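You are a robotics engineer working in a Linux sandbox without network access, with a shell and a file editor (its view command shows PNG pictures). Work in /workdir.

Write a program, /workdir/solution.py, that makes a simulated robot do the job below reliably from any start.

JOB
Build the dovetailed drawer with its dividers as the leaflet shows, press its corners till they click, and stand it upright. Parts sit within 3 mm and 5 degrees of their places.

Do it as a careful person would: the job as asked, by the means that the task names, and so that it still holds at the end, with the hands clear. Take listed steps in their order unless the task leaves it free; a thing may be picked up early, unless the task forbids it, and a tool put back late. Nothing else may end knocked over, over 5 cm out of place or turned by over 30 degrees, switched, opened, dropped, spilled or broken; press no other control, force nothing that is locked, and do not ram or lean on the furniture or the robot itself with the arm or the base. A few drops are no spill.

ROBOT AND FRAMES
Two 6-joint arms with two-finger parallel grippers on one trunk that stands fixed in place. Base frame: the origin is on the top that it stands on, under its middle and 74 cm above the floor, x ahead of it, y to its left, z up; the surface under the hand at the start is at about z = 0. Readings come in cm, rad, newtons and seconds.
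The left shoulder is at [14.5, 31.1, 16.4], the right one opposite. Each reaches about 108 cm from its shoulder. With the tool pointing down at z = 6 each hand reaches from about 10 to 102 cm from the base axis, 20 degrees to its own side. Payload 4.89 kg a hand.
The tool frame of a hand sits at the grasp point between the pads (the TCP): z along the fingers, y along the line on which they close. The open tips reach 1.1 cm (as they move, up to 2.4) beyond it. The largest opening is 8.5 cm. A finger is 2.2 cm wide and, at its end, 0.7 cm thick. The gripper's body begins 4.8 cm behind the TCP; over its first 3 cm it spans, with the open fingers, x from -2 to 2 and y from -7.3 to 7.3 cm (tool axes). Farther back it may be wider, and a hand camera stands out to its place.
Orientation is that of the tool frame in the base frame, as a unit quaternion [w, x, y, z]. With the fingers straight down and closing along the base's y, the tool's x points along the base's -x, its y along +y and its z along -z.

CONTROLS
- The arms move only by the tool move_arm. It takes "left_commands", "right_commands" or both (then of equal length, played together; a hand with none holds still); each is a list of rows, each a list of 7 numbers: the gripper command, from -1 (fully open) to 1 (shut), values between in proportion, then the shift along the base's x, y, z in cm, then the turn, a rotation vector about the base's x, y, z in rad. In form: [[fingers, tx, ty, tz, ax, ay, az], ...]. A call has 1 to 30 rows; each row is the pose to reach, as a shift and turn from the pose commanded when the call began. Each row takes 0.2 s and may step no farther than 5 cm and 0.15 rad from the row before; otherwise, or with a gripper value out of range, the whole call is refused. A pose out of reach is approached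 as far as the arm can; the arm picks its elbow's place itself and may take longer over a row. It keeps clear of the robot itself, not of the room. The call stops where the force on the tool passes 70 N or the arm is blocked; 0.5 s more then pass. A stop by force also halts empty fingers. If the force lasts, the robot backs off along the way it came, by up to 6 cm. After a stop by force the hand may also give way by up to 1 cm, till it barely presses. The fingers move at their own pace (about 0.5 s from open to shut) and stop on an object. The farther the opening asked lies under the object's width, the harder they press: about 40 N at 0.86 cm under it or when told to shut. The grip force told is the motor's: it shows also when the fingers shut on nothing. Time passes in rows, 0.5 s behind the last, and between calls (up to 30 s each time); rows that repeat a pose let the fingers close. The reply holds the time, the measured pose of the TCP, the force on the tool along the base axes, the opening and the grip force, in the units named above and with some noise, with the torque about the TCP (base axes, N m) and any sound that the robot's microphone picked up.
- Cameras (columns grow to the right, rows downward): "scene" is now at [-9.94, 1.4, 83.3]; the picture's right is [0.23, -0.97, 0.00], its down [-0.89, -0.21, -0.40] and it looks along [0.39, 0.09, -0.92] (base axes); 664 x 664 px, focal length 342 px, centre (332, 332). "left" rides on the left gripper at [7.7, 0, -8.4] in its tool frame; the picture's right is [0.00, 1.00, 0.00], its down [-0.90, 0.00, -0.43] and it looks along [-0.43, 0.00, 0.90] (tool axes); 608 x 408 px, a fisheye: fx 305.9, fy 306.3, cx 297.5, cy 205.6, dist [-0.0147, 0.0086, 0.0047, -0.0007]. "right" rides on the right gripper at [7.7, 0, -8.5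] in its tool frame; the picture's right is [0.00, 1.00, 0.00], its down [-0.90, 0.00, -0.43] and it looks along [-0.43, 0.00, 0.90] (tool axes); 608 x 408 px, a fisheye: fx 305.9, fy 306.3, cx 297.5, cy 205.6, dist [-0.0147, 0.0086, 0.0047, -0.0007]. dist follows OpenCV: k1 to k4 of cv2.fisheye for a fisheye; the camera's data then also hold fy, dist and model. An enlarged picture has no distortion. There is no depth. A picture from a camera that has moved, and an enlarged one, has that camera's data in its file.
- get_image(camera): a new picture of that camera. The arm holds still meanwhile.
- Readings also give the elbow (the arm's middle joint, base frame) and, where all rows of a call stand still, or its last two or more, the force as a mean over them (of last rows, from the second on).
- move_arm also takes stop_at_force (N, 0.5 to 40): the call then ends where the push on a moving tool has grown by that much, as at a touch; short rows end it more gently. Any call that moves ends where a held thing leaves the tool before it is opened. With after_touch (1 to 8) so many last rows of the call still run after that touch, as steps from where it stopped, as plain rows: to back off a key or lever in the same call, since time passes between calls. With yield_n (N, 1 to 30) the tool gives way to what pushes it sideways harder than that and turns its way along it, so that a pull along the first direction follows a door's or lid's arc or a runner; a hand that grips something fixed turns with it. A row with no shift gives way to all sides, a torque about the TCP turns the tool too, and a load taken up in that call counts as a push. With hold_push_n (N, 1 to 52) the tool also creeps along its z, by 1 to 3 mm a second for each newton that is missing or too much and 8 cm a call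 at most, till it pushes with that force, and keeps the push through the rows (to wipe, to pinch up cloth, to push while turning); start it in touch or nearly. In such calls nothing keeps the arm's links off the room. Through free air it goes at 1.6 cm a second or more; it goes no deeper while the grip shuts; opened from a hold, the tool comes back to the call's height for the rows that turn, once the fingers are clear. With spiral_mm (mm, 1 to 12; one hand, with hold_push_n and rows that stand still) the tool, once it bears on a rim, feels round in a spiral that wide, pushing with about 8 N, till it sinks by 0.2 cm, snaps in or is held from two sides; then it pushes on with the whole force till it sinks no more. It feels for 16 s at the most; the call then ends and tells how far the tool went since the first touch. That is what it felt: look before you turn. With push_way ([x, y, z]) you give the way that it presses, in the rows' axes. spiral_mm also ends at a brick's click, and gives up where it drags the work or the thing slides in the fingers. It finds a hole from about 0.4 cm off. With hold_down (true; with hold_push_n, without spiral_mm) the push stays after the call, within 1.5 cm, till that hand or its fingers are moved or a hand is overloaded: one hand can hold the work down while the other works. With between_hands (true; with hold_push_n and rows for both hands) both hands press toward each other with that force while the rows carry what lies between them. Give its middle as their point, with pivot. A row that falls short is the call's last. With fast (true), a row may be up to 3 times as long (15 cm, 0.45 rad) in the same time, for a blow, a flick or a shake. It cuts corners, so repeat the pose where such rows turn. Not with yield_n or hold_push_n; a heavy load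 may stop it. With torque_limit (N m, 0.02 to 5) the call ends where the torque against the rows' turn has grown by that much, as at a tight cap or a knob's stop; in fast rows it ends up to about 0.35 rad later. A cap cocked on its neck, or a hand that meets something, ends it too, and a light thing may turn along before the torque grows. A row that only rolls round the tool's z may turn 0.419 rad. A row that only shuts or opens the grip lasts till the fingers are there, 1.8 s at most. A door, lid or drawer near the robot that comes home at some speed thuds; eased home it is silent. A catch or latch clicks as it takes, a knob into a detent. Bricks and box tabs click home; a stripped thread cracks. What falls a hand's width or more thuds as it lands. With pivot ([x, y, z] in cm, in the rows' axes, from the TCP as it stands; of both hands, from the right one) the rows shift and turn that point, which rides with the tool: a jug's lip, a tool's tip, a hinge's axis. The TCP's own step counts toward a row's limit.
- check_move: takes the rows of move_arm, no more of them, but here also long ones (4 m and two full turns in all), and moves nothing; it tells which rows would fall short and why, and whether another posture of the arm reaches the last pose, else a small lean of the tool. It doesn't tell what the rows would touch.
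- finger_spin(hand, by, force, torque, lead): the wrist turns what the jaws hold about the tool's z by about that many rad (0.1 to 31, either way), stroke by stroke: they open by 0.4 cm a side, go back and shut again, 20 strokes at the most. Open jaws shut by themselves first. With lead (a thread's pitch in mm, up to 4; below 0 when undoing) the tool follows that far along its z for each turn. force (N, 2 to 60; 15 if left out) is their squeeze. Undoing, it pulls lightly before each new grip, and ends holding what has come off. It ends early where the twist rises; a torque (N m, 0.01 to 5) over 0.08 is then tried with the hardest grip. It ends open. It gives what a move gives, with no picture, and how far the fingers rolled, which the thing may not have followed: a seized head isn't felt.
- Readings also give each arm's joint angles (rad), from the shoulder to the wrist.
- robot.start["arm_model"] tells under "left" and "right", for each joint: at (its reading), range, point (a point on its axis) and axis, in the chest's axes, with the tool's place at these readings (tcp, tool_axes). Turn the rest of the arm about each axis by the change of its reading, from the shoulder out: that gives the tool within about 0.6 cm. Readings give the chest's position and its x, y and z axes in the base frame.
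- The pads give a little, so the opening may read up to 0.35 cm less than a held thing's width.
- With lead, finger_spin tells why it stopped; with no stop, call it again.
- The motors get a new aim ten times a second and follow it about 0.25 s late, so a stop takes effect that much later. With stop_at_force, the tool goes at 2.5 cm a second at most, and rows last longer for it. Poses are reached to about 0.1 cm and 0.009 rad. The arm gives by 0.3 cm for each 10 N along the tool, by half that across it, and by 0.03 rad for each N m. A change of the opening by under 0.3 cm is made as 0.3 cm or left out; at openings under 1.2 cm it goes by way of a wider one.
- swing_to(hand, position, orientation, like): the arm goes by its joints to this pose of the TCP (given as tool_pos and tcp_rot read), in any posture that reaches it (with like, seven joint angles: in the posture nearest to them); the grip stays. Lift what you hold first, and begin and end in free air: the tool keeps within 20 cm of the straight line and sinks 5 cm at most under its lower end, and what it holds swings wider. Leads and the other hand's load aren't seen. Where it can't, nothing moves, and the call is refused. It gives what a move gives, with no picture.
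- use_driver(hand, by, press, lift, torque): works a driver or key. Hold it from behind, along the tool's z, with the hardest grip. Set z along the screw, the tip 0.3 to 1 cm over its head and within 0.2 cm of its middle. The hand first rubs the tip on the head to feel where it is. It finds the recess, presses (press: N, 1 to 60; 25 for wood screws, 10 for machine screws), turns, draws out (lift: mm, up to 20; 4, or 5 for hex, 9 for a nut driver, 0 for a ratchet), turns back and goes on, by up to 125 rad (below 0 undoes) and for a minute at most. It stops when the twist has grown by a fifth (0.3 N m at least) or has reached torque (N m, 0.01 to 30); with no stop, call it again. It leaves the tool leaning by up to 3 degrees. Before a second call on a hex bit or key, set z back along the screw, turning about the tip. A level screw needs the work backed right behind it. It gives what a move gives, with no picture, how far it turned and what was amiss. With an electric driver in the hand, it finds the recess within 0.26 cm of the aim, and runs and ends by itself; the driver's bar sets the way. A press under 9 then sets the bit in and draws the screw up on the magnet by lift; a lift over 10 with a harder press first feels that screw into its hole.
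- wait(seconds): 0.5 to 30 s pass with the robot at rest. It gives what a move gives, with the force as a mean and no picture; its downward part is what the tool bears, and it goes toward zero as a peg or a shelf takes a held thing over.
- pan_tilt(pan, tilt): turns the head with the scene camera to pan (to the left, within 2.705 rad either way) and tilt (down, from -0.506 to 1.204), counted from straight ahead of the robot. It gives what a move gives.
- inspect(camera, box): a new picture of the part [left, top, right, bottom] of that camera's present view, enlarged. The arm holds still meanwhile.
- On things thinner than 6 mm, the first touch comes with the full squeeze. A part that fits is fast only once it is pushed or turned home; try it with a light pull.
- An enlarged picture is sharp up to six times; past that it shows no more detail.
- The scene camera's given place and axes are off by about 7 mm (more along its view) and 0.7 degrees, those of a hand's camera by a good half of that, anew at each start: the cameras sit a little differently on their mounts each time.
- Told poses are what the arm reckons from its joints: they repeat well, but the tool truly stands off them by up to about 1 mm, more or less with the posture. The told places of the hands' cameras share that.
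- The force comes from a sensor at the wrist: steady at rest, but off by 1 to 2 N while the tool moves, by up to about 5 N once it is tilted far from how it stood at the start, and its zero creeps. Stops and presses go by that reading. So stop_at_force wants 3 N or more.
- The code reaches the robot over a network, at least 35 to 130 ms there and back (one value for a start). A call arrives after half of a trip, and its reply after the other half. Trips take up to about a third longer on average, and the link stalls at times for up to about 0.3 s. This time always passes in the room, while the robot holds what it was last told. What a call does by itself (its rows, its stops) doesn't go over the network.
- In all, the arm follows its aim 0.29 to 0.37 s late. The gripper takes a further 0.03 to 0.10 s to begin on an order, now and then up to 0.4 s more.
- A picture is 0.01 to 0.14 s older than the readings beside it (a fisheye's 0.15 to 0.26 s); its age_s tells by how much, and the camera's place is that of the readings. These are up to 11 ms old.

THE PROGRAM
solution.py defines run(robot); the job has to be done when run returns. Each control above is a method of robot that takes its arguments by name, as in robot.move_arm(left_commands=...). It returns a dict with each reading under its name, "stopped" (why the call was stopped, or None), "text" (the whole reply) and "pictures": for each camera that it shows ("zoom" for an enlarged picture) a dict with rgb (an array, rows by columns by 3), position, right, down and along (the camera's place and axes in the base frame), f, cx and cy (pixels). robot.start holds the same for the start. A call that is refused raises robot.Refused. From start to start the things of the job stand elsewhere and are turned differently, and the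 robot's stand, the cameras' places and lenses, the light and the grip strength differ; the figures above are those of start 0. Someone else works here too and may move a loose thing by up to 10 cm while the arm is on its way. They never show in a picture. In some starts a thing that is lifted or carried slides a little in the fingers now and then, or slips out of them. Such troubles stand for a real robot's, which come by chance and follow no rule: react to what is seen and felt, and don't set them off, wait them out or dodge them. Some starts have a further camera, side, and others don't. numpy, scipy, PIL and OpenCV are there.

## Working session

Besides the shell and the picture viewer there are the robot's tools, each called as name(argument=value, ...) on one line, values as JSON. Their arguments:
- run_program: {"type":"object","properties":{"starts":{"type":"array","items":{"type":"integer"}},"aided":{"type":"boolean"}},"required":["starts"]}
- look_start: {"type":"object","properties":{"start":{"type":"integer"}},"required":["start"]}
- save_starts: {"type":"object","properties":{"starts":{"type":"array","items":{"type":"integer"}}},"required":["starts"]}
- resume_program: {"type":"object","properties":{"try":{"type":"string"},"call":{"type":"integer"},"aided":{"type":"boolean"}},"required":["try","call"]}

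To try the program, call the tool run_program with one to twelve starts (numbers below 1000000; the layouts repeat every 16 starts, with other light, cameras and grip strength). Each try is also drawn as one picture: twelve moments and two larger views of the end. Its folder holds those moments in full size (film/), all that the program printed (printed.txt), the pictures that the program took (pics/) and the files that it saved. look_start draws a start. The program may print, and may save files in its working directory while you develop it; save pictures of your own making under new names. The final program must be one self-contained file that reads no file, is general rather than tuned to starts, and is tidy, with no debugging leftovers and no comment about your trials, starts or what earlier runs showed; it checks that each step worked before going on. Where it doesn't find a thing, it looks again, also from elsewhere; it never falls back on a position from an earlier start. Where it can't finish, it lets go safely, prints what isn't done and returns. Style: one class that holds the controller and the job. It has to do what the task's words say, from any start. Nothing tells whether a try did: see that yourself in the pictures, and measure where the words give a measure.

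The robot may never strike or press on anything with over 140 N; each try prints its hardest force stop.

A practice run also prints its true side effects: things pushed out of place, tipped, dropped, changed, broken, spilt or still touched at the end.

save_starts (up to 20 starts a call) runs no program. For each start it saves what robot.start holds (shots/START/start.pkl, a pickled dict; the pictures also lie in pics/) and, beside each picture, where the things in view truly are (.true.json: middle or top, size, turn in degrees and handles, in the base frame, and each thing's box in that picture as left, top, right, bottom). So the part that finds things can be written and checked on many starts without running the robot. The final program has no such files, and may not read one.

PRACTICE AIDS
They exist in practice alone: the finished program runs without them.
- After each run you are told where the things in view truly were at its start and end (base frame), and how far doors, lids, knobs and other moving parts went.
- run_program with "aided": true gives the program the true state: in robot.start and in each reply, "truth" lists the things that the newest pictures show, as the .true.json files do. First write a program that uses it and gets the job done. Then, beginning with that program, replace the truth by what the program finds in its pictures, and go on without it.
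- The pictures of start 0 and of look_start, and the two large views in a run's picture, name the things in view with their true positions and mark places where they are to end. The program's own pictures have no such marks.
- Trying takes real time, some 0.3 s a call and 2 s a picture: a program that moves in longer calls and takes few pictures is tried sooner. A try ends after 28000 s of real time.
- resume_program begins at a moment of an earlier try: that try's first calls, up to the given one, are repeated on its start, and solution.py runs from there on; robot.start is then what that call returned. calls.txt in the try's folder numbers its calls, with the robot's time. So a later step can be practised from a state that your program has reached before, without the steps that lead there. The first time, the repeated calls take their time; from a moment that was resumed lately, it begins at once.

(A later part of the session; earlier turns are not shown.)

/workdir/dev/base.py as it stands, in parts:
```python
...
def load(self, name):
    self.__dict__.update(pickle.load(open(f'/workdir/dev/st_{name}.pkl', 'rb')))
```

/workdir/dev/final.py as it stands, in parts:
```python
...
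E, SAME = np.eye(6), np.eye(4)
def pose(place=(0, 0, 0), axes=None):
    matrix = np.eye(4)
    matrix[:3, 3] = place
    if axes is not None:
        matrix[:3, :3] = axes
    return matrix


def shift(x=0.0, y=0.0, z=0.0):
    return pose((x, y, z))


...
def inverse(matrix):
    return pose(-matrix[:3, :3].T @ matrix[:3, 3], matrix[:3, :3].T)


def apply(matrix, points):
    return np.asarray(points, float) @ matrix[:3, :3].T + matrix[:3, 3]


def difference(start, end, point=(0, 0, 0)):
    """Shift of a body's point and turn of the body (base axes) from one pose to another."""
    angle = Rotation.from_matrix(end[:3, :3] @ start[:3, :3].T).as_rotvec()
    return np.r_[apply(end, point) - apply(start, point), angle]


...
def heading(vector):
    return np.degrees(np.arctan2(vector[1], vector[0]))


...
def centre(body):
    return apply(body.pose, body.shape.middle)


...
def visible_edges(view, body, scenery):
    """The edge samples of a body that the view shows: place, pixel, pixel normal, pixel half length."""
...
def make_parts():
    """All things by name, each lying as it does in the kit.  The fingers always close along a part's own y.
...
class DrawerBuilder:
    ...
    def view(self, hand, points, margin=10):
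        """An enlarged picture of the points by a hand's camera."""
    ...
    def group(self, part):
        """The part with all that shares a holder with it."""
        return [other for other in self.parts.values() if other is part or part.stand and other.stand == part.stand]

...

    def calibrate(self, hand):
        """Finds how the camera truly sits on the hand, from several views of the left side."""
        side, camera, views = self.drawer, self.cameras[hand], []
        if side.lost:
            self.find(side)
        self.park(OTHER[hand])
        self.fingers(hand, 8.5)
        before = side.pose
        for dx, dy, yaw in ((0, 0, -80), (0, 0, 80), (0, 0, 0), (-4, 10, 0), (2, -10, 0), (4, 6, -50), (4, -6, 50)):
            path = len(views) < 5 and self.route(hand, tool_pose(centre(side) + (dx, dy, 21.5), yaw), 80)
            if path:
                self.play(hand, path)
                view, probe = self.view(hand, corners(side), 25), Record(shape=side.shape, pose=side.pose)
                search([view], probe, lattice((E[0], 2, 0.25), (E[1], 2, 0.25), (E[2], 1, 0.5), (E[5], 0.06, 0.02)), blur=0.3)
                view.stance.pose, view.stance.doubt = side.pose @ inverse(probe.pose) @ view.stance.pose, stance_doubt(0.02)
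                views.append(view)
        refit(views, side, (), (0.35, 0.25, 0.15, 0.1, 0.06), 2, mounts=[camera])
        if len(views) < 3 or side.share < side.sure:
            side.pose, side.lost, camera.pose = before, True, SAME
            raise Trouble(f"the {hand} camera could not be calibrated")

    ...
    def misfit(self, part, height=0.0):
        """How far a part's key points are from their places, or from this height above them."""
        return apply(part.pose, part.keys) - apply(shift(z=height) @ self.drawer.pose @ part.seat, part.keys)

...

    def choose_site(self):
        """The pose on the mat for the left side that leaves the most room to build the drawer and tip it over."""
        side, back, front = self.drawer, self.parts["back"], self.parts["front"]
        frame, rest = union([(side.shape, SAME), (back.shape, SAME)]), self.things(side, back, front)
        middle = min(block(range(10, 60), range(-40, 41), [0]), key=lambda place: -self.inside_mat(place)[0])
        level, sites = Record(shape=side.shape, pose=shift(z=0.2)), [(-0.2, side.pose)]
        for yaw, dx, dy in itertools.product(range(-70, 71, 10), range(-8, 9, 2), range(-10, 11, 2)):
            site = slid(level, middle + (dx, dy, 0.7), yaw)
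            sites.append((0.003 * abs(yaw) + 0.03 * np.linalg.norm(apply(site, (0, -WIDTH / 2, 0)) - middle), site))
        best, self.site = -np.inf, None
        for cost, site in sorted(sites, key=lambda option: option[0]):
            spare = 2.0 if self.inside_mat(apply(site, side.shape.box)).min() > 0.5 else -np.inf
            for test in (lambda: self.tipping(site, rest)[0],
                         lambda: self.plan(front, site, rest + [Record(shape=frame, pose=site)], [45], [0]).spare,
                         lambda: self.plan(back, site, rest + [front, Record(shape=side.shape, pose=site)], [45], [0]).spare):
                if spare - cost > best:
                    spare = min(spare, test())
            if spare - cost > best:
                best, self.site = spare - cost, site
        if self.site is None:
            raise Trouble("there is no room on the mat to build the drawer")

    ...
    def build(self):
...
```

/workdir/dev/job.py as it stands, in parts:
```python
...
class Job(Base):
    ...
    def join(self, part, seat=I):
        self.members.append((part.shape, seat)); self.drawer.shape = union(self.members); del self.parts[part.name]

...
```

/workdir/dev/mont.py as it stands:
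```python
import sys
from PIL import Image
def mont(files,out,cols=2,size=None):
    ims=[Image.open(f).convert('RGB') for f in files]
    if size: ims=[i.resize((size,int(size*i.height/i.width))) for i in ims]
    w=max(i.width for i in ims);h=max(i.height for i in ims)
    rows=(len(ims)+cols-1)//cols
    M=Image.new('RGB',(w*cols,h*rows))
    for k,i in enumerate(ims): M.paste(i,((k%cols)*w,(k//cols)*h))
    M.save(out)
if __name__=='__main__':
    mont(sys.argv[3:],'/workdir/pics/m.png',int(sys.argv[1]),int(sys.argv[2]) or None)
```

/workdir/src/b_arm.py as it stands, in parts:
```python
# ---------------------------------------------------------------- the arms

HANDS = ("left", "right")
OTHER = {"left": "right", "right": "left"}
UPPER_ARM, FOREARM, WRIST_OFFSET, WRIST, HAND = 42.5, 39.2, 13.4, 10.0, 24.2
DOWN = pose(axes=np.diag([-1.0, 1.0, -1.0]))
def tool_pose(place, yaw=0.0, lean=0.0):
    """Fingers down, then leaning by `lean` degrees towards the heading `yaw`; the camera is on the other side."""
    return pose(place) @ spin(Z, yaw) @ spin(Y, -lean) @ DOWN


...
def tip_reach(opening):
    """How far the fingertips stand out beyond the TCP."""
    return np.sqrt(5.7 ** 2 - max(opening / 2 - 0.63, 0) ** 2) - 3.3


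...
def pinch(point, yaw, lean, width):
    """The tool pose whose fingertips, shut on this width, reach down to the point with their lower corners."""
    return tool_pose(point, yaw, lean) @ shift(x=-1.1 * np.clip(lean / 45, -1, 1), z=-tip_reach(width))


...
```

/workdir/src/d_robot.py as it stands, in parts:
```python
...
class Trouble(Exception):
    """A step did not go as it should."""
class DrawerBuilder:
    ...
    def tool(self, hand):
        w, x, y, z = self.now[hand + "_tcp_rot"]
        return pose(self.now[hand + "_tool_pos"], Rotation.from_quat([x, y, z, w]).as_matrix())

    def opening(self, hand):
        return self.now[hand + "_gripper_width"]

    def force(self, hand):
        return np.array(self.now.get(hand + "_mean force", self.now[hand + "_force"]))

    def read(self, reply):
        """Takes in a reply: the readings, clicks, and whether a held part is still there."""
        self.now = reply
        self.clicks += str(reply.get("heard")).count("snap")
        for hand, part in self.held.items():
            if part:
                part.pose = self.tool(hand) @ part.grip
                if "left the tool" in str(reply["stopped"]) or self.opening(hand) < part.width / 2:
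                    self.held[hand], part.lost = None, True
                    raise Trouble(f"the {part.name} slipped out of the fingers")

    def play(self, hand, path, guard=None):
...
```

```bash
cd /workdir && rm src/x_collect.py && python3 - <<'E'
import re
p='src/b_arm.py';s=open(p).read()
s=s.replace("""    return tool_pose(point, yaw, lean) @ shift(x=-1.1 * np.clip(lean / 45, -1, 1), z=-tip_reach(width))
""","""    aside = 1.1 * np.clip(lean / 45, -1, 1)
    lift = (1.1 - abs(aside)) * abs(np.sin(np.radians(lean)))
    return shift(z=lift) @ tool_pose(point, yaw, lean) @ shift(x=-aside, z=-tip_reach(width))
""")
open(p,'w').write(s)
p='src/d_robot.py';s=open(p).read()
s=s.replace("""                    self.held[hand], part.lost = None, True
                    raise Trouble(f"the {part.name} slipped out of the fingers")
""","""                    fall = (centre(part) - apply(part.origin, part.shape.middle)) * [1, 1, 0]
                    self.held[hand], part.lost, part.pose = None, True, pose(fall) @ part.origin
                    raise Trouble(f"the {part.name} slipped out of the fingers")
""")
open(p,'w').write(s)
E
cat > src/x_debug.py <<'E'
import time as _time, pickle as _pickle, traceback as _tb, sys as _sys
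np.set_printoptions(precision=2, suppress=True, linewidth=200)
_log = open('log.txt', 'w')
_S = Record(calls=0, pics=0, last=None, depth=0, b=None)
def LOG(*a):
    print(f"[{_S.calls} t{_S.b.now['clock']:.0f} c{_time.process_time():.0f}]", *a, file=_log, flush=True)
class _Counter:
    def __init__(self, robot): self._r = robot
    def __getattr__(self, k):
        v = getattr(self._r, k)
        if k in ('start', 'Refused') or not callable(v): return v
        def call(**kw):
            _S.calls += 1
            r = v(**kw)
            if r.get('heard') or r.get('stopped'): LOG('   reply', r.get('heard'), '|', str(r.get('stopped'))[:110])
            return r
        return call
def _overlay(view, bodies, scenery=()):
    im = np.clip(view.image * float(np.clip(110 / view.image.mean(), 1, 2.5)), 0, 255).astype(np.uint8)
    cols = [(0, 255, 255), (255, 0, 255), (255, 255, 0), (0, 255, 0), (80, 120, 255), (255, 80, 80)]
    for i, b in enumerate(bodies):
        e = visible_edges(view, b, list(bodies) + list(scenery))
        for p, n, r in zip(e.pixels, e.normals, e.reach):
            t = np.array([-n[1], n[0]]) * r * 0.45
            cv2.line(im, tuple(((p - t) * 16).astype(int).tolist()), tuple(((p + t) * 16).astype(int).tolist()), cols[i % 6], 1, cv2.LINE_AA, 4)
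    return im
def _save(tag, views, bodies, scenery=()):
    for k, v in enumerate(views):
        cv2.imwrite(f"d{_S.calls:04d}_{tag.replace(' ', '_')}_{k}.jpg", _overlay(v, bodies, scenery)[..., ::-1], [cv2.IMWRITE_JPEG_QUALITY, 88])
def _where(b):
    return f"{centre(b)} x{heading(b.pose[:3, 0]):.1f} y{heading(b.pose[:3, 1]):.1f} up{b.pose[2, :3]}"
_fit = fit
def fit(views, bodies, scenery=(), *a, **k):
    _S.last = views, bodies, scenery
    return _fit(views, bodies, scenery, *a, **k)
def _wrap(name, after=None, before=None):
    old = getattr(DrawerBuilder, name)
    def new(self, *a, **k):
        r = None
        if before: before(self, *a, **k)
        try:
            r = old(self, *a, **k)
            return r
        finally:
            if after:
                try: after(self, r, *a, **k)
                except Exception: LOG('dbg', _tb.format_exc()[-300:])
    setattr(DrawerBuilder, name, new)
def _a_spot(self, r, hand, part, *a, **k):
    LOG(f"spot {hand} {part.name} {_where(part)} share {part.share:.2f} seen {part.seen}")
    _save('spot_' + part.name, *_S.last)
def _a_look(self, r, hand, part, watched, close):
    LOG(f"look {part.name} close {close} share {part.share:.2f}/{self.drawer.share:.2f} seen {part.seen}/{self.drawer.seen} misfit {self.misfit(part).ravel()} grip {part.grip[:3, 3]} drawer {centre(self.drawer)} {heading(self.drawer.pose[:3, 0]):.2f}")
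    _save('look_' + part.name, *_S.last)
def _a_locate(self, r, part, views):
    LOG(f"locate {part.name} views {len(views)} {_where(part)} merit {part.merit:.2f} ok {r}")
    if views and (not r or len(views) == 1): _save('locate_' + part.name, views[-1:], self.group(part))
def _a_cal(self, r, hand):
    LOG(f"calibrate {hand} share {self.drawer.share:.2f} mount {difference(SAME, self.cameras[hand].pose) * [1, 1, 1, 57, 57, 57]} side {_where(self.drawer)}")
def _a_fetch(self, r, part, base):
    if r:
        t = self.tool(r); p = base @ part.seat @ inverse(part.grip)
        LOG(f"fetched {part.name} by {r} width {self.opening(r):.2f} along {t[:3, 2]} place {p[:3, 3]} along {p[:3, 2]}")
def _a_vantage(self, r, hand, *a, **k):
    LOG(f"vantage {hand} {r} {self.tool(hand)[:3, 3]} along {self.tool(hand)[:3, 2]}")
def _a_site(self, r):
    LOG('site', None if self.site is None else _where(Record(pose=self.site, shape=self.drawer.shape)), 'same' if self.site is self.drawer.pose else '')
def _a_sink(self, r, hand, part):
    LOG('sunk', self.misfit(part).ravel(), 'force', self.force(hand))
def _a_press(self, r, hand, *a):
    LOG('pressed', a, 'force', self.force(hand), 'clicks', self.clicks, 'z', f"{self.tool(hand)[2, 3]:.2f}", self.misfit(self.held[hand]).ravel() if self.held[hand] else '')
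def _b_persist(self, step, *a):
    LOG('STEP', step.__name__, *a)
    with open(f'state_{_S.calls:04d}.pkl', 'wb') as f:
        _pickle.dump(({k: v for k, v in vars(self).items() if k != 'robot'}, _S.done), f)
def _a_persist(self, r, step, *a):
    _S.done += 1
_wrap('spot', _a_spot); _wrap('look', _a_look); _wrap('locate', _a_locate); _wrap('calibrate', _a_cal)
_wrap('fetch', _a_fetch); _wrap('vantage', _a_vantage); _wrap('choose_site', _a_site); _wrap('sink', _a_sink); _wrap('press', _a_press)
_wrap('persist', _a_persist, _b_persist)
_tinit = Trouble.__init__
def _trouble(self, *a):
    LOG('TROUBLE', *a, '<', ' < '.join(f.name for f in _tb.extract_stack()[::-1][1:9] if f.name != 'new'))
    _tinit(self, *a)
Trouble.__init__ = _trouble
RESUME = None
def run(robot):
    _S.done = 0
    if RESUME:
        b = DrawerBuilder.__new__(DrawerBuilder)
        state, done = _pickle.load(open(RESUME, 'rb'))
        vars(b).update(state); b.robot = _Counter(robot); b.now = robot.start
        _S.calls = int(RESUME[-8:-4])
        names = dict(b.parts)
        skip, old = [done], DrawerBuilder.persist
        if done > 8: skip[0] -= sum(n not in b.parts for n in make_parts() if 'divider' in n)
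        def persist(self, *a):
            if skip[0]:
                skip[0] -= 1
                return True
            return old(self, *a)
        DrawerBuilder.persist = persist
        _S.done = done
    else:
        b = DrawerBuilder(_Counter(robot))
    _S.b = b
    b.build()
    LOG('END')
E
cat > build.py <<'E'
import sys,glob
text=''.join(open(f).read().rstrip('\n')+'\n\n' for f in sorted(glob.glob('/workdir/src/[a-h]_*.py'))).rstrip('\n')+'\n'
text=text.replace('\n\n# ------','\n\n\n# ------').replace('\n\n\n\n# ------','\n\n\n# ------')
open('/workdir/dev/final.py','w').write(text)
for extra in sys.argv[1:]:
    if extra.endswith('.pkl'): text=text.replace('RESUME = None',f'RESUME = "/workdir/{extra}"')
    else: text+='\n\n'+open(f'/workdir/src/{extra}.py').read()
open('/workdir/solution.py','w').write(text)
E
python3 build.py x_debug && python3 -m pyflakes solution.py 2>/dev/null | head; cd /tmp && python3 -c "
import sys; sys.path.insert(0,'/workdir'); import solution"; rm -f /tmp/log.txt; head -20 /workdir/runs/038_start0/calls.txt
```

```text
1 1.5 s move_arm
2 3.6 s move_arm
3 5.9 s move_arm
4 12.2 s move_arm
5 13.5 s move_arm
6 13.6 s get_image
7 13.7 s inspect
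8 15.3 s move_arm
9 15.4 s inspect
10 17.9 s move_arm
11 17.9 s inspect
12 21.2 s move_arm
13 21.3 s inspect
14 25.7 s move_arm
15 29.7 s move_arm
16 29.8 s inspect
17 32.5 s move_arm
18 32.5 s inspect
```

run_program(starts=[0])

```text
start 0: the program ran to its end; ended at 1031 s after 442 calls; force stops 0; side effects: none; picture: runs/040_start0/film.png
truly, at the start (base frame, cm): left drawer side middle [31.9, 9.3, 0.7], turned 156.0 degrees; drawer bottom middle [45.2, -27.3, 9.9], turned 101.0 degrees; long divider middle [21.2, -14.1, 2.9], turned 13.0 degrees; short divider middle [22.8, -21.5, 2.9], turned 13.0 degrees; long divider middle [22.0, -17.8, 2.9], turned 13.0 degrees; short divider middle [23.7, -25.2, 2.9], turned 13.0 degrees; drawer front middle [30.4, 31.5, 1.5], turned -86.0 degrees; drawer back middle [29.2, 40.9, 0.5], turned -84.0 degrees; right drawer side middle [25.7, 57.0, 0.5], turned 140.0 degrees; drawer leaflet middle [62.9, 20.1, 13.3], turned -76.0 degrees; bottom holder middle [45.0, -27.3, 1.7], turned 11.0 degrees; carpenter pencil middle [70.0, 52.0, 0.4], turned 75.0 degrees; board holder middle [22.4, -19.6, 1.4], turned -77.0 degrees
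truly, at the end (base frame, cm): left drawer side middle [30.4, 15.8, 3.0], turned 10.0 degrees; drawer bottom middle [32.0, 7.0, 1.4], turned -170.0 degrees; long divider middle [31.7, 9.9, 3.5], turned 10.0 degrees; short divider middle [29.0, 6.4, 3.5], turned 100.0 degrees; long divider middle [32.6, 4.1, 3.5], turned 10.0 degrees; short divider middle [35.3, 7.6, 3.5], turned 100.0 degrees; drawer front middle [21.4, 5.2, 3.0], turned 10.0 degrees; drawer back middle [41.7, 8.7, 3.0], turned 10.0 degrees; right drawer side middle [33.4, -1.9, 3.0], turned 10.0 degrees
155 s: the left side is not where it was
Not done: make all four corners click
```

```bash
cd /workdir && cut -c1-260 runs/040_start0/log.txt
```

```text
[0 t0 c1] STEP survey
[8 t16 c1] vantage left True [33.58 59.5  35.78] along [-0.21 -0.01 -0.98]
[10 t18 c2] vantage left True [32.37 43.58 35.28] along [-0.18 -0.26 -0.95]
[12 t22 c2] vantage left True [36.14 19.07 34.79] along [-0.28 -0.27 -0.92]
[15 t30 c2] vantage right True [ 30.04 -25.51  34.91] along [-0.28  0.27 -0.92]
[17 t33 c3] vantage right True [ 47.5  -27.28  35.34] along [-0.11  0.29 -0.95]
[18 t33 c4] locate leaflet views 1 [31.05 18.08 13.45] x-178.9 y-88.9 up[0. 0. 1.] merit 0.35 ok False
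[20 t42 c4] vantage left True [36.68 25.41 34.81] along [-0.27 -0.27 -0.92]
[21 t42 c7] locate leaflet views 1 [26.36 15.94 13.45] x-90.0 y-0.0 up[0. 0. 1.] merit 0.29 ok False
[22 t46 c7] vantage left True [34.6  28.96 34.58] along [-0.36 -0.21 -0.91]
[23 t46 c9] locate leaflet views 1 [24.14 29.24 13.25] x-129.4 y-39.4 up[0. 0. 1.] merit 0.23 ok False
[24 t51 c10] vantage left True [49.95 30.84 35.29] along [-0.18 -0.26 -0.95]
[25 t51 c12] locate leaflet views 1 [63.18 19.97 13.25] x14.6 y104.6 up[0. 0. 1.] merit 0.54 ok True
[25 t51 c14] locate left side views 5 [31.94  9.36  0.7 ] x156.0 y-114.0 up[0. 0. 1.] merit 0.98 ok True
[25 t51 c16] locate back views 5 [29.41 41.13  0.5 ] x6.0 y96.0 up[-1.  0.  0.] merit 0.94 ok True
[25 t51 c21] locate rack views 5 [ 22.62 -19.34   1.4 ] x13.1 y103.1 up[0. 0. 1.] merit 0.77 ok True
[25 t51 c22] locate right side views 5 [25.97 57.21  0.5 ] x139.1 y-130.9 up[0. 0. 1.] merit 0.99 ok True
[25 t51 c24] locate front views 5 [30.49 31.69  0.7 ] x-1.9 y88.1 up[-1.  0.  0.] merit 0.70 ok True
[25 t51 c39] locate holder views 5 [ 45.35 -27.02   1.7 ] x-78.0 y12.0 up[0. 0. 1.] merit 0.65 ok True
[25 t51 c39] STEP new right
[37 t109 c41] calibrate right share 0.83 mount [-0.39  0.07 -0.03  0.07 -0.21  0.35] side [31.95  9.32  0.7 ] x156.3 y-113.7 up[-0. -0.  1.]
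[37 t109 c41] STEP new left
[49 t140 c42] calibrate left share 0.85 mount [-0.05  0.04 -0.83  0.25  0.   -0.12] side [31.81  9.29  0.7 ] x156.4 y-113.6 up[ 0. -0.  1.]
[49 t140 c42] STEP lay_side
[49 t140 c44] site [30.  19.   0.7] x10.0 y100.0 up[0. 0. 1.] 
[53 t152 c44] spot left left side [31.82  9.29  0.7 ] x156.4 y-113.6 up[ 0. -0.  1.] share 0.99 seen 243
[55 t155 c44] TROUBLE the left side is not where it was < spot < fetch < lay_side < persist < build
[55 t155 c44] spot left left side [31.82  9.29  0.7 ] x156.4 y-113.6 up[ 0. -0.  1.] share 0.08 seen 222
[58 t163 c45] vantage left True [24.92  7.53 35.32] along [ 0.31 -0.03 -0.95]
[59 t163 c46] locate left side views 1 [22.88 11.91  0.72] x156.4 y-113.6 up[ 0. -0.  1.] merit 0.99 ok True
[63 t173 c46] spot left left side [22.91 12.02  0.71] x156.8 y-113.2 up[ 0. -0.  1.] share 0.96 seen 245
[65 t176 c46] spot left left side [22.93 12.02  0.7 ] x156.8 y-113.2 up[-0. -0.  1.] share 0.85 seen 225
[68 t184 c46] fetched left side by left width 5.59 along [ 0. -0. -1.] place [30.03 19.    2.35] along [-0. -0. -1.]
[70 t190 c46]    reply None | stopped in row 15 (left hand): the force on the tool changed by as much as was asked; the commanded pose now l
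[74 t198 c46] spot left left side [29.82 18.93  0.72] x10.1 y100.1 up[-0. -0.  1.] share 0.97 seen 245
[74 t198 c47] STEP fit_in back
[78 t207 c47] spot left back [29.1  40.87  0.49] x-161.6 y96.1 up[-1. -0. -0.] share 0.90 seen 206
[80 t210 c47] spot left back [29.11 40.9   0.48] x-159.5 y96.2 up[-1. -0. -0.] share 0.87 seen 194
[83 t218 c47] fetched back by left width 5.59 along [-0.7  -0.07 -0.71] place [37.91 20.38 10.28] along [ 0.7   0.12 -0.71]
[86 t233 c49] vantage right True [48.39  7.43 14.51] along [-0.48  0.72 -0.51]
[88 t233 c50] look back close False share 0.74/0.87 seen 234/269 misfit [-0.08 -0.09  4.55 -0.11 -0.04  4.55] grip [12.76 -2.8   1.29] drawer [29.83 18.97  0.71] 10.09
[95 t242 c51] look back close True share 0.76/0.93 seen 315/164 misfit [-0.02 -0.03  1.4  -0.01 -0.03  1.4 ] grip [12.76 -2.85  1.29] drawer [29.83 18.96  0.71] 10.05
[96 t242 c51]    reply None | stopped in row 12 (left hand): the force on the tool changed by as much as was asked; the commanded pose now l
[96 t247 c51] sunk [-0.03 -0.02  0.2  -0.02 -0.02  0.2 ] force [-2.2 -0.5  1.5]
[99 t250 c51]    reply snap | None
[99 t251 c51] pressed (50, 1) force [-2.68 -0.42 13.42] clicks 1 z 10.21 [ 0.07 -0.03  0.06  0.01 -0.02  0.06]
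[102 t256 c51] STEP fit_in front
[108 t274 c51] spot left front [30.22 31.43  0.69] x171.1 y88.7 up[-1.  0. -0.] share 0.76 seen 110
[110 t277 c51] spot left front [30.22 31.43  0.69] x-73.5 y88.7 up[-1. -0.  0.] share 0.75 seen 100
[113 t284 c51] fetched front by left width 5.59 along [-0.71  0.01 -0.71] place [18.67 16.98 13.37] along [ 0.69  0.12 -0.71]
[117 t302 c53] vantage right True [26.98  5.4  17.57] along [-0.37  0.64 -0.67]
[119 t302 c54] look front close False share 0.72/0.98 seen 253/226 misfit [ 0.08 -0.14  4.59  0.1  -0.15  4.59] grip [ 1.03 -2.63 17.35] drawer [29.76 19.01  9.65] 9.54
[124 t306 c55] look front close True share 0.82/0.96 seen 422/181 misfit [ 0.02  0.02  1.39 -0.01  0.01  1.39] grip [ 1.04 -2.67 17.39] drawer [29.8  18.98  9.64] 9.46
[125 t306 c55]    reply None | stopped in row 12 (left hand): the force on the tool changed by as much as was asked; the commanded pose now l
[125 t310 c55] sunk [ 0.1  -0.    0.13  0.07 -0.01  0.13] force [-2.3 -0.3  0.9]
[128 t314 c55]    reply snap | None
[128 t315 c55] pressed (50, 2) force [-1.48  0.58 12.74] clicks 2 z 13.20 [ 0.12 -0.    0.03  0.06 -0.01  0.03]
[131 t320 c55] STEP fit_in bottom
[136 t335 c56] spot right bottom [ 45.14 -27.66   9.85] x-78.2 y11.8 up[0. 0. 1.] share 0.61 seen 149
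[138 t338 c56] spot right bottom [ 44.95 -27.24   9.85] x-78.0 y12.0 up[ 0.01 -0.01  1.  ] share 0.50 seen 173
[141 t346 c56] fetched bottom by right width 0.42 along [-0.01 -0.02 -1.  ] place [30.34 17.42 17.97] along [ 0.01  0.   -1.  ]
[144 t360 c60] vantage left True [39.03 26.33 24.48] along [-0.62 -0.63 -0.48]
[146 t360 c61] look bottom close False share 0.81/0.73 seen 202/1070 misfit [-0.01 -0.   20.87  0.01 -0.11 20.9 ] grip [ 0.26 -1.17 17.91] drawer [29.85 19.02  9.66] 9.56
[155 t374 c63] look bottom close True share 0.90/0.73 seen 150/627 misfit [ 0.08 -0.02 17.89  0.08 -0.04 17.92] grip [ 0.29 -1.19 17.85] drawer [29.82 18.99  9.68] 9.52
[163 t400 c63]    reply None | stopped in row 23 (right hand): the force on the tool changed by as much as was asked; the commanded pose now 
[163 t406 c63] sunk [-0.05  0.04 -0.12 -0.05  0.02 -0.13] force [-0.1  0.1  0.3]
[165 t409 c63] pressed (8,) force [-1.45 -1.16  9.26] clicks 2 z 17.95 [-0.05  0.07 -0.13 -0.05  0.05 -0.14]
[168 t411 c64] look bottom close False share 0.83/0.67 seen 148/689 misfit [-0.11  0.06 -0.21 -0.1   0.01 -0.21] grip [ 0.37 -1.19 17.92] drawer [29.8  18.99  9.7 ] 9.51
[171 t417 c64] STEP fit_in right side
[176 t434 c65] spot left right side [25.63 56.97  0.51] x139.6 y-130.4 up[0. 0. 1.] share 0.84 seen 146
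[178 t437 c65] spot left right side [25.64 56.98  0.51] x139.6 y-130.4 up[0. 0. 1.] share 0.90 seen 117
[181 t444 c65] fetched right side by left width 5.59 along [-0.38  0.33 -0.87] place [29.58 18.95 20.55] along [ 0.49  0.08 -0.87]
[185 t460 c66] vantage right True [33.92  4.56 30.8 ] along [-0.2   0.78 -0.6 ]
[187 t460 c68] look right side close False share 0.81/0.49 seen 284/583 misfit [-0.18  0.06  4.48 -0.18  0.04  4.4 ] grip [ 9.94 -2.69 17.73] drawer [29.74 19.    9.69] 9.54
[192 t465 c70] look right side close True share 0.90/0.53 seen 287/241 misfit [0.04 0.01 1.32 0.04 0.   1.41] grip [ 9.93 -2.75 17.73] drawer [29.74 19.    9.68] 9.54
[194 t469 c70]    reply None | stopped in row 13 (left hand): the force on the tool changed by as much as was asked; the commanded pose now l
[194 t472 c70] sunk [-0.    0.05  0.25  0.01 -0.04  0.18] force [-0.9 -1.3  0.6]
[196 t476 c70] pressed (8,) force [-1.57  0.22  9.74] clicks 2 z 20.72 [ 0.01  0.04  0.21  0.02 -0.04  0.15]
[199 t477 c71] look right side close False share 0.83/0.59 seen 260/502 misfit [-0.02  0.03  0.24 -0.01 -0.05  0.24] grip [ 9.88 -2.76 17.75] drawer [29.77 19.01  9.66] 9.54
[202 t483 c71] STEP press_corners
[206 t493 c72] spot left drawer [29.85 19.02  9.69] x9.2 y99.2 up[0. 0. 1.] share 0.79 seen 113
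[209 t497 c72]    reply None | stopped in row 8 (left hand): the force on the tool changed by as much as was asked; the commanded pose now li
[214 t506 c72]    reply snap | None
[220 t518 c72] pressed (50, 4) force [-3.51  2.62 52.37] clicks 3 z 21.59 
[224 t526 c73] spot left drawer [29.77 18.99  9.71] x9.4 y99.4 up[-0. -0.  1.] share 0.80 seen 260
[227 t530 c73]    reply None | stopped in row 8 (left hand): the force on the tool changed by as much as was asked; the commanded pose now li
[237 t549 c73] pressed (50, 4) force [-1.74  3.02 51.22] clicks 3 z 21.60 
[241 t556 c73] spot left drawer [29.75 18.93  9.73] x9.3 y99.3 up[-0. -0.  1.] share 0.91 seen 114
[244 t561 c73]    reply None | stopped in row 7 (left hand): the force on the tool changed by as much as was asked; the commanded pose now li
[257 t585 c73] pressed (60, 4) force [-0.37  0.74 63.34] clicks 3 z 21.58 
[261 t593 c74] spot left drawer [29.75 18.94  9.72] x9.3 y99.3 up[-0. -0.  1.] share 0.80 seen 268
[264 t597 c74]    reply None | stopped in row 8 (left hand): the force on the tool changed by as much as was asked; the commanded pose now li
[276 t619 c74] pressed (60, 4) force [-4.19  3.91 61.66] clicks 3 z 21.62 
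[278 t625 c74] STEP stand_upright
[282 t634 c75] spot left drawer [29.82 18.97  9.75] x9.6 y99.6 up[0. 0. 1.] share 0.55 seen 512
[297 t666 c76] vantage left True [34.44 -2.67 34.56] along [-0.11  0.39 -0.91]
[298 t666 c80] locate drawer views 1 [31.73  6.93  3.04] x9.6 y-92.4 up[ 0.  1. -0.] merit 0.73 ok True
[298 t666 c80] STEP fit_in first long divider
[304 t689 c80] spot right first long divider [ 21.15 -14.09   2.9 ] x12.5 y102.5 up[ 0. -0.  1.] share 0.67 seen 208
[306 t692 c81] spot right first long divider [ 21.14 -14.09   2.9 ] x12.5 y102.5 up[ 0.01 -0.    1.  ] share 0.68 seen 218
[309 t699 c81] fetched first long divider by right width 0.61 along [ 0.01 -0.   -1.  ] place [31.47  9.81  6.15] along [-0.  0. -1.]
[311 t708 c82] vantage left True [34.99 22.44  9.9 ] along [-0.2  -0.92 -0.34]
[313 t708 c85] look first long divider close False share 0.64/0.71 seen 353/922 misfit [-0.17 -0.13  7.62 -0.19 -0.01  7.54] grip [-0.09  0.01  4.48] drawer [31.87  6.94  3.07] 9.79
[318 t714 c87] look first long divider close True share 0.80/0.74 seen 229/386 misfit [-0.01 -0.04  4.69 -0.   -0.06  4.65] grip [-0.05 -0.02  4.52] drawer [31.88  7.01  3.05] 9.72
[320 t719 c88]    reply None | stopped in row 25 (right hand): the force on the tool changed by as much as was asked; the commanded pose now 
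[320 t725 c88] sunk [ 0.02 -0.01 -0.06  0.02 -0.03 -0.04] force [0.  0.2 1. ]
[322 t728 c88] pressed (8,) force [-1.76 -2.09 10.72] clicks 3 z 6.08 [ 0.04 -0.01 -0.05  0.04 -0.02 -0.07]
[325 t730 c90] look first long divider close False share 0.62/0.73 seen 260/795 misfit [ 0.05 -0.04 -0.04  0.05 -0.03 -0.23] grip [-0.04  0.02  4.61] drawer [31.88  6.99  3.04] 9.73
[328 t737 c90] STEP fit_in second long divider
[331 t745 c91] spot right second long divider [ 21.98 -17.8    2.9 ] x12.5 y102.5 up[ 0. -0.  1.] share 0.71 seen 210
[333 t748 c91] spot right second long divider [ 22.05 -17.78   2.89] x12.5 y102.5 up[-0. -0.  1.] share 0.77 seen 218
[336 t755 c91] fetched second long divider by right width 0.61 along [ 0.  0. -1.] place [32.52  4.19  6.15] along [ 0.01 -0.01 -1.  ]
[338 t765 c93] vantage left True [33.52 20.   15.6 ] along [-0.05 -0.86 -0.51]
[340 t765 c96] look second long divider close False share 0.70/0.68 seen 343/1273 misfit [-0.13  0.08  7.54 -0.13  0.08  7.66] grip [-0.07 -0.02  4.43] drawer [31.88  6.94  3.08] 9.65
[349 t781 c99] look second long divider close True share 0.65/0.72 seen 202/390 misfit [-0.03  0.01  4.57 -0.01 -0.09  4.6 ] grip [-0.05 -0.04  4.42] drawer [31.89  6.95  3.08] 9.67
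[355 t796 c99]    reply None | stopped in row 7 (right hand): the force on the tool changed by as much as was asked; the commanded pose now l
[357 t802 c99]    reply None | stopped in row 23 (right hand): the force on the tool changed by as much as was asked; the commanded pose now 
[357 t807 c99] sunk [ 0.03  0.01 -0.06  0.03  0.02 -0.02] force [0.4 0.6 1.1]
[359 t810 c99] pressed (8,) force [ 0.86 -0.78 10.29] clicks 3 z 6.05 [ 0.03  0.02 -0.09  0.03  0.03 -0.01]
[362 t812 c102] look second long divider close False share 0.59/0.70 seen 283/1024 misfit [ 0.04  0.01 -0.03  0.04  0.03 -0.01] grip [-0.05 -0.02  4.42] drawer [31.89  6.93  3.06] 9.66
[365 t819 c102] STEP fit_in first short divider
[369 t832 c103] spot right first short divider [ 22.76 -21.54   2.9 ] x12.5 y102.5 up[0.   0.01 1.  ] share 0.66 seen 179
[371 t834 c103] spot right first short divider [ 22.8  -21.53   2.9 ] x12.5 y102.5 up[-0.  0.  1.] share 0.78 seen 183
[374 t842 c103] fetched first short divider by right width 0.61 along [-0.    0.01 -1.  ] place [28.94  6.38  6.19] along [ 0.  0. -1.]
[377 t857 c106] vantage left True [40.73  9.65 19.91] along [-0.65 -0.17 -0.74]
[379 t857 c110] look first short divider close False share 0.62/0.62 seen 306/1675 misfit [-0.13 -0.02  7.26 -0.05 -0.01  7.48] grip [-0.05  0.05  4.73] drawer [31.88  6.91  3.05] 9.88
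[388 t875 c114] look first short divider close True share 0.82/0.54 seen 204/395 misfit [-0.08  0.06  4.59 -0.07  0.06  4.48] grip [-0.05  0.05  4.76] drawer [31.92  6.87  3.07] 9.75
[394 t890 c114]    reply None | stopped in row 25 (right hand): the force on the tool changed by as much as was asked; the commanded pose now 
[394 t896 c114] sunk [ 0.01 -0.01 -0.11  0.02 -0.01 -0.15] force [0.3 0.4 1.3]
[397 t901 c114] pressed (8,) force [ 0.72 -1.78 12.66] clicks 3 z 6.27 [ 0.03  0.01 -0.17  0.04  0.01 -0.14]
[400 t902 c118] look first short divider close False share 0.51/0.67 seen 249/1285 misfit [ 0.02 -0.04 -0.06  0.07 -0.03 -0.03] grip [-0.    0.04  4.69] drawer [31.92  6.87  3.05] 9.77
[403 t911 c118] STEP fit_in second short divider
[407 t924 c118] spot right second short divider [ 23.61 -25.26   2.9 ] x12.6 y102.6 up[-0.  0.  1.] share 0.65 seen 179
[409 t926 c118] spot right second short divider [ 23.61 -25.26   2.9 ] x12.5 y102.5 up[0. 0. 1.] share 0.75 seen 183
[412 t934 c118] fetched second short divider by right width 0.61 along [-0.25 -0.05 -0.97] place [35.22  7.67  6.4 ] along [ 0.05 -0.25 -0.97]
[415 t951 c122] vantage left True [47.1  10.69 19.91] along [-0.65 -0.17 -0.74]
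[417 t951 c128] look second short divider close False share 0.61/0.60 seen 294/1644 misfit [-0.13 -0.05  7.58 -0.06 -0.04  7.65] grip [-0.97  0.04  4.64] drawer [31.9   6.87  3.03] 9.77
[424 t965 c131] look second short divider close True share 0.75/0.69 seen 178/363 misfit [-0.1   0.01  4.61 -0.04  0.02  4.59] grip [-1.02  0.03  4.72] drawer [31.96  6.88  3.02] 9.76
[428 t976 c131]    reply None | stopped in row 25 (right hand): the force on the tool changed by as much as was asked; the commanded pose now 
[428 t982 c131] sunk [ 0.01 -0.03 -0.07  0.03 -0.03 -0.11] force [ 0.7 -0.2  0.8]
[430 t985 c131] pressed (8,) force [-0.96 -3.15 10.89] clicks 3 z 6.33 [ 0.03 -0.01 -0.08  0.05 -0.01 -0.12]
[433 t986 c136] look second short divider close False share 0.53/0.62 seen 240/1293 misfit [ 0.03 -0.03 -0.03  0.07 -0.02 -0.06] grip [-0.95  0.02  4.72] drawer [31.97  6.84  2.98] 9.81
[436 t996 c136] STEP check_drawer
[439 t1010 c137] vantage left True [29.49  3.86 35.78] along [ 0.2   0.05 -0.98]
[440 t1010 c148] locate drawer views 1 [31.82  6.93  3.03] x9.8 y-155.3 up[ 0.  1. -0.] merit 0.72 ok True
[440 t1010 c148] STEP let_go
[442 t1031 c148] END
```

View /workdir/runs/040_start0/film.png

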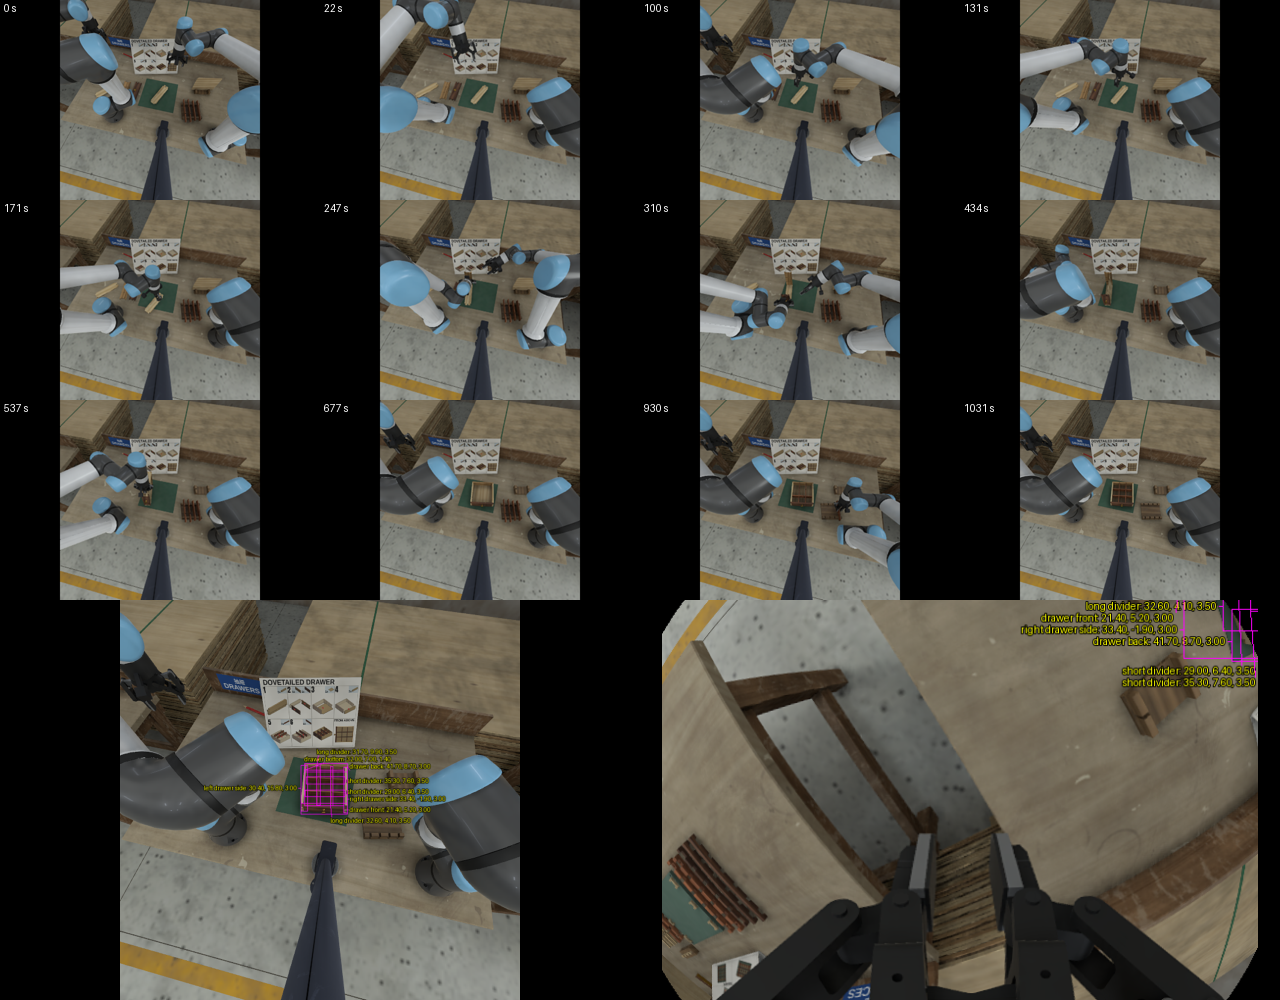

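```bash
cd /workdir && ls -l --time-style=full-iso runs/040_start0/state_* runs/040_start0/film.png runs/040_start0/solution.py | awk '{print $7,$9}'; sed -n '205,222p' runs/040_start0/calls.txt; grep -rh -i "snap\|click" runs/0[0-3]*/printed.txt | cut -c1-200 | head -20; du -sh runs; df -h /workdir | tail -1
```

```text
00:00:00.000000000 runs/040_start0/film.png
10:54:07.423849646 runs/040_start0/solution.py
10:54:08.457684788 runs/040_start0/state_0000.pkl
10:56:15.008094392 runs/040_start0/state_0025.pkl
10:57:48.766927036 runs/040_start0/state_0037.pkl
10:58:40.411075866 runs/040_start0/state_0049.pkl
11:00:35.351092949 runs/040_start0/state_0074.pkl
11:02:56.827913363 runs/040_start0/state_0102.pkl
11:05:26.125422101 runs/040_start0/state_0131.pkl
11:10:27.136546124 runs/040_start0/state_0171.pkl
11:13:12.436863442 runs/040_start0/state_0202.pkl
11:19:32.197944454 runs/040_start0/state_0278.pkl
11:21:16.331739483 runs/040_start0/state_0298.pkl
11:23:52.478211210 runs/040_start0/state_0328.pkl
11:27:05.357050828 runs/040_start0/state_0365.pkl
11:30:53.687290044 runs/040_start0/state_0403.pkl
11:34:21.331980827 runs/040_start0/state_0436.pkl
11:34:55.037166765 runs/040_start0/state_0440.pkl
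205 492.9 s move_arm
206 493.0 s inspect
207 494.7 s move_arm
208 497.2 s move_arm
209 499.4 s move_arm
210 500.8 s move_arm
211 502.5 s move_arm
212 504.2 s move_arm
213 505.9 s move_arm
214 507.6 s move_arm
215 509.2 s move_arm
216 511.1 s move_arm
217 512.8 s move_arm
218 514.5 s move_arm
219 516.2 s move_arm
220 517.9 s move_arm
221 522.0 s move_arm
222 523.4 s move_arm
 166.9 l press p[40.12, 9.12, 9.38] e[-0.03, 0.01, 0.44] F[-0.6, 0.0, 12.1] T[0.22, -0.57, 0.09] w5.59  {'heard': 'snap'}
 168.9 l press p[41.63, 16.0, 8.51] e[0.02, 0.05, 0.47] F[-1.2, -0.3, 12.4] T[0.25, -0.56, 0.1] w5.59  {'heard': 'snap'}
 159.4 l press p[38.58, 11.56, 9.52] e[0.03, 0.02, 0.66] F[-3.9, -2.0, 14.8] T[0.35, -0.65, 0.08] w5.59  {'heard': 'snap'}
 204.8 l press p[18.65, 11.62, 9.41] e[-0.04, 0.01, 0.45] F[-1.7, 1.0, 13.0] T[0.24, -0.46, 0.09] w5.59  {'heard': 'snap'}
 353.8 l press p[26.03, 11.58, 20.42] e[0.0, -0.02, 0.28] F[-1.9, -0.7, 9.4] T[0.19, -0.48, 0.0] w5.59  {'heard': 'snap'}
 379.2 l press p[38.9, 11.36, 21.58] e[0.07, -0.04, 0.75] F[-4.5, 1.5, 22.8] T[0.0, 0.14, 0.02] w0.0  {'heard': 'snap'}
677M	runs
/dev/vda        252G  2.1G   80G   3% /
```

```bash
cd /workdir && ls -l --time-style=full-iso runs/03[89]_start*/solution.py runs/03[89]_start*/survey.pkl | awk '{print $7,$9}' | sort; python3 - <<'E'
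import collections
c=collections.Counter(l.split()[3] for l in open('/workdir/runs/040_start0/calls.txt'))
print(c)
E
ls -l --time-style=full-iso runs/040_start0/d0*.jpg | awk '{print $7,$9}' | sed -n '1,60p' | sed 's/\.[0-9]* runs.040_start0./ /' | column -c 200
```

```text
10:03:33.306585851 runs/038_start7/solution.py
10:03:33.758938690 runs/038_start1/solution.py
10:03:35.076541482 runs/038_start6/solution.py
10:03:35.353536283 runs/038_start3/solution.py
10:03:46.103985255 runs/038_start0/solution.py
10:03:47.085610813 runs/038_start5/solution.py
10:03:48.489947211 runs/038_start4/solution.py
10:03:49.730912927 runs/038_start2/solution.py
10:04:17.062147224 runs/038_start1/survey.pkl
10:04:19.079153238 runs/038_start7/survey.pkl
10:04:19.166147130 runs/038_start6/survey.pkl
10:04:21.794147012 runs/038_start3/survey.pkl
10:04:30.810530924 runs/038_start0/survey.pkl
10:04:32.650236594 runs/038_start4/survey.pkl
10:04:33.478146487 runs/038_start5/survey.pkl
10:04:34.234146453 runs/038_start2/survey.pkl
10:05:44.982277465 runs/039_start10/solution.py
10:05:46.954642388 runs/039_start11/solution.py
10:05:47.404697198 runs/039_start14/solution.py
10:05:49.828371302 runs/039_start12/solution.py
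10:05:59.061913736 runs/039_start9/solution.py
10:06:00.033843093 runs/039_start15/solution.py
10:06:03.063713855 runs/039_start8/solution.py
10:06:03.843906469 runs/039_start13/solution.py
10:06:33.426141100 runs/039_start11/survey.pkl
10:06:35.118141024 runs/039_start10/survey.pkl
10:06:36.594140958 runs/039_start14/survey.pkl
10:06:44.942140583 runs/039_start12/survey.pkl
10:06:51.066164397 runs/039_start9/survey.pkl
10:06:52.794814872 runs/039_start15/survey.pkl
10:06:56.482140065 runs/039_start13/survey.pkl
10:06:59.358139936 runs/039_start8/survey.pkl
Counter({'move_arm': 333, 'inspect': 108, 'get_image': 1})bash: column: command not found
```

```bash
cd /workdir && ls runs/040_start0/pics | sed 's/^[0-9]*_//' | sort | uniq -c; du -sh runs/040_start0; cd runs/040_start0; python3 ../../dev/mont.py 3 520 d0018_* d0025_locate_leaf* d0206* d0282* d0298* d0440*; free -m
```

```text
      1 left.json
      1 left.png
      1 right.json
      1 right.png
      2 scene.json
      2 scene.png
    108 zoom.json
    108 zoom.png
91M	runs/040_start0
               total        used        free      shared  buff/cache   available
Mem:            3984         317        3735          13         110        3666
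Swap:              0           0           0
```

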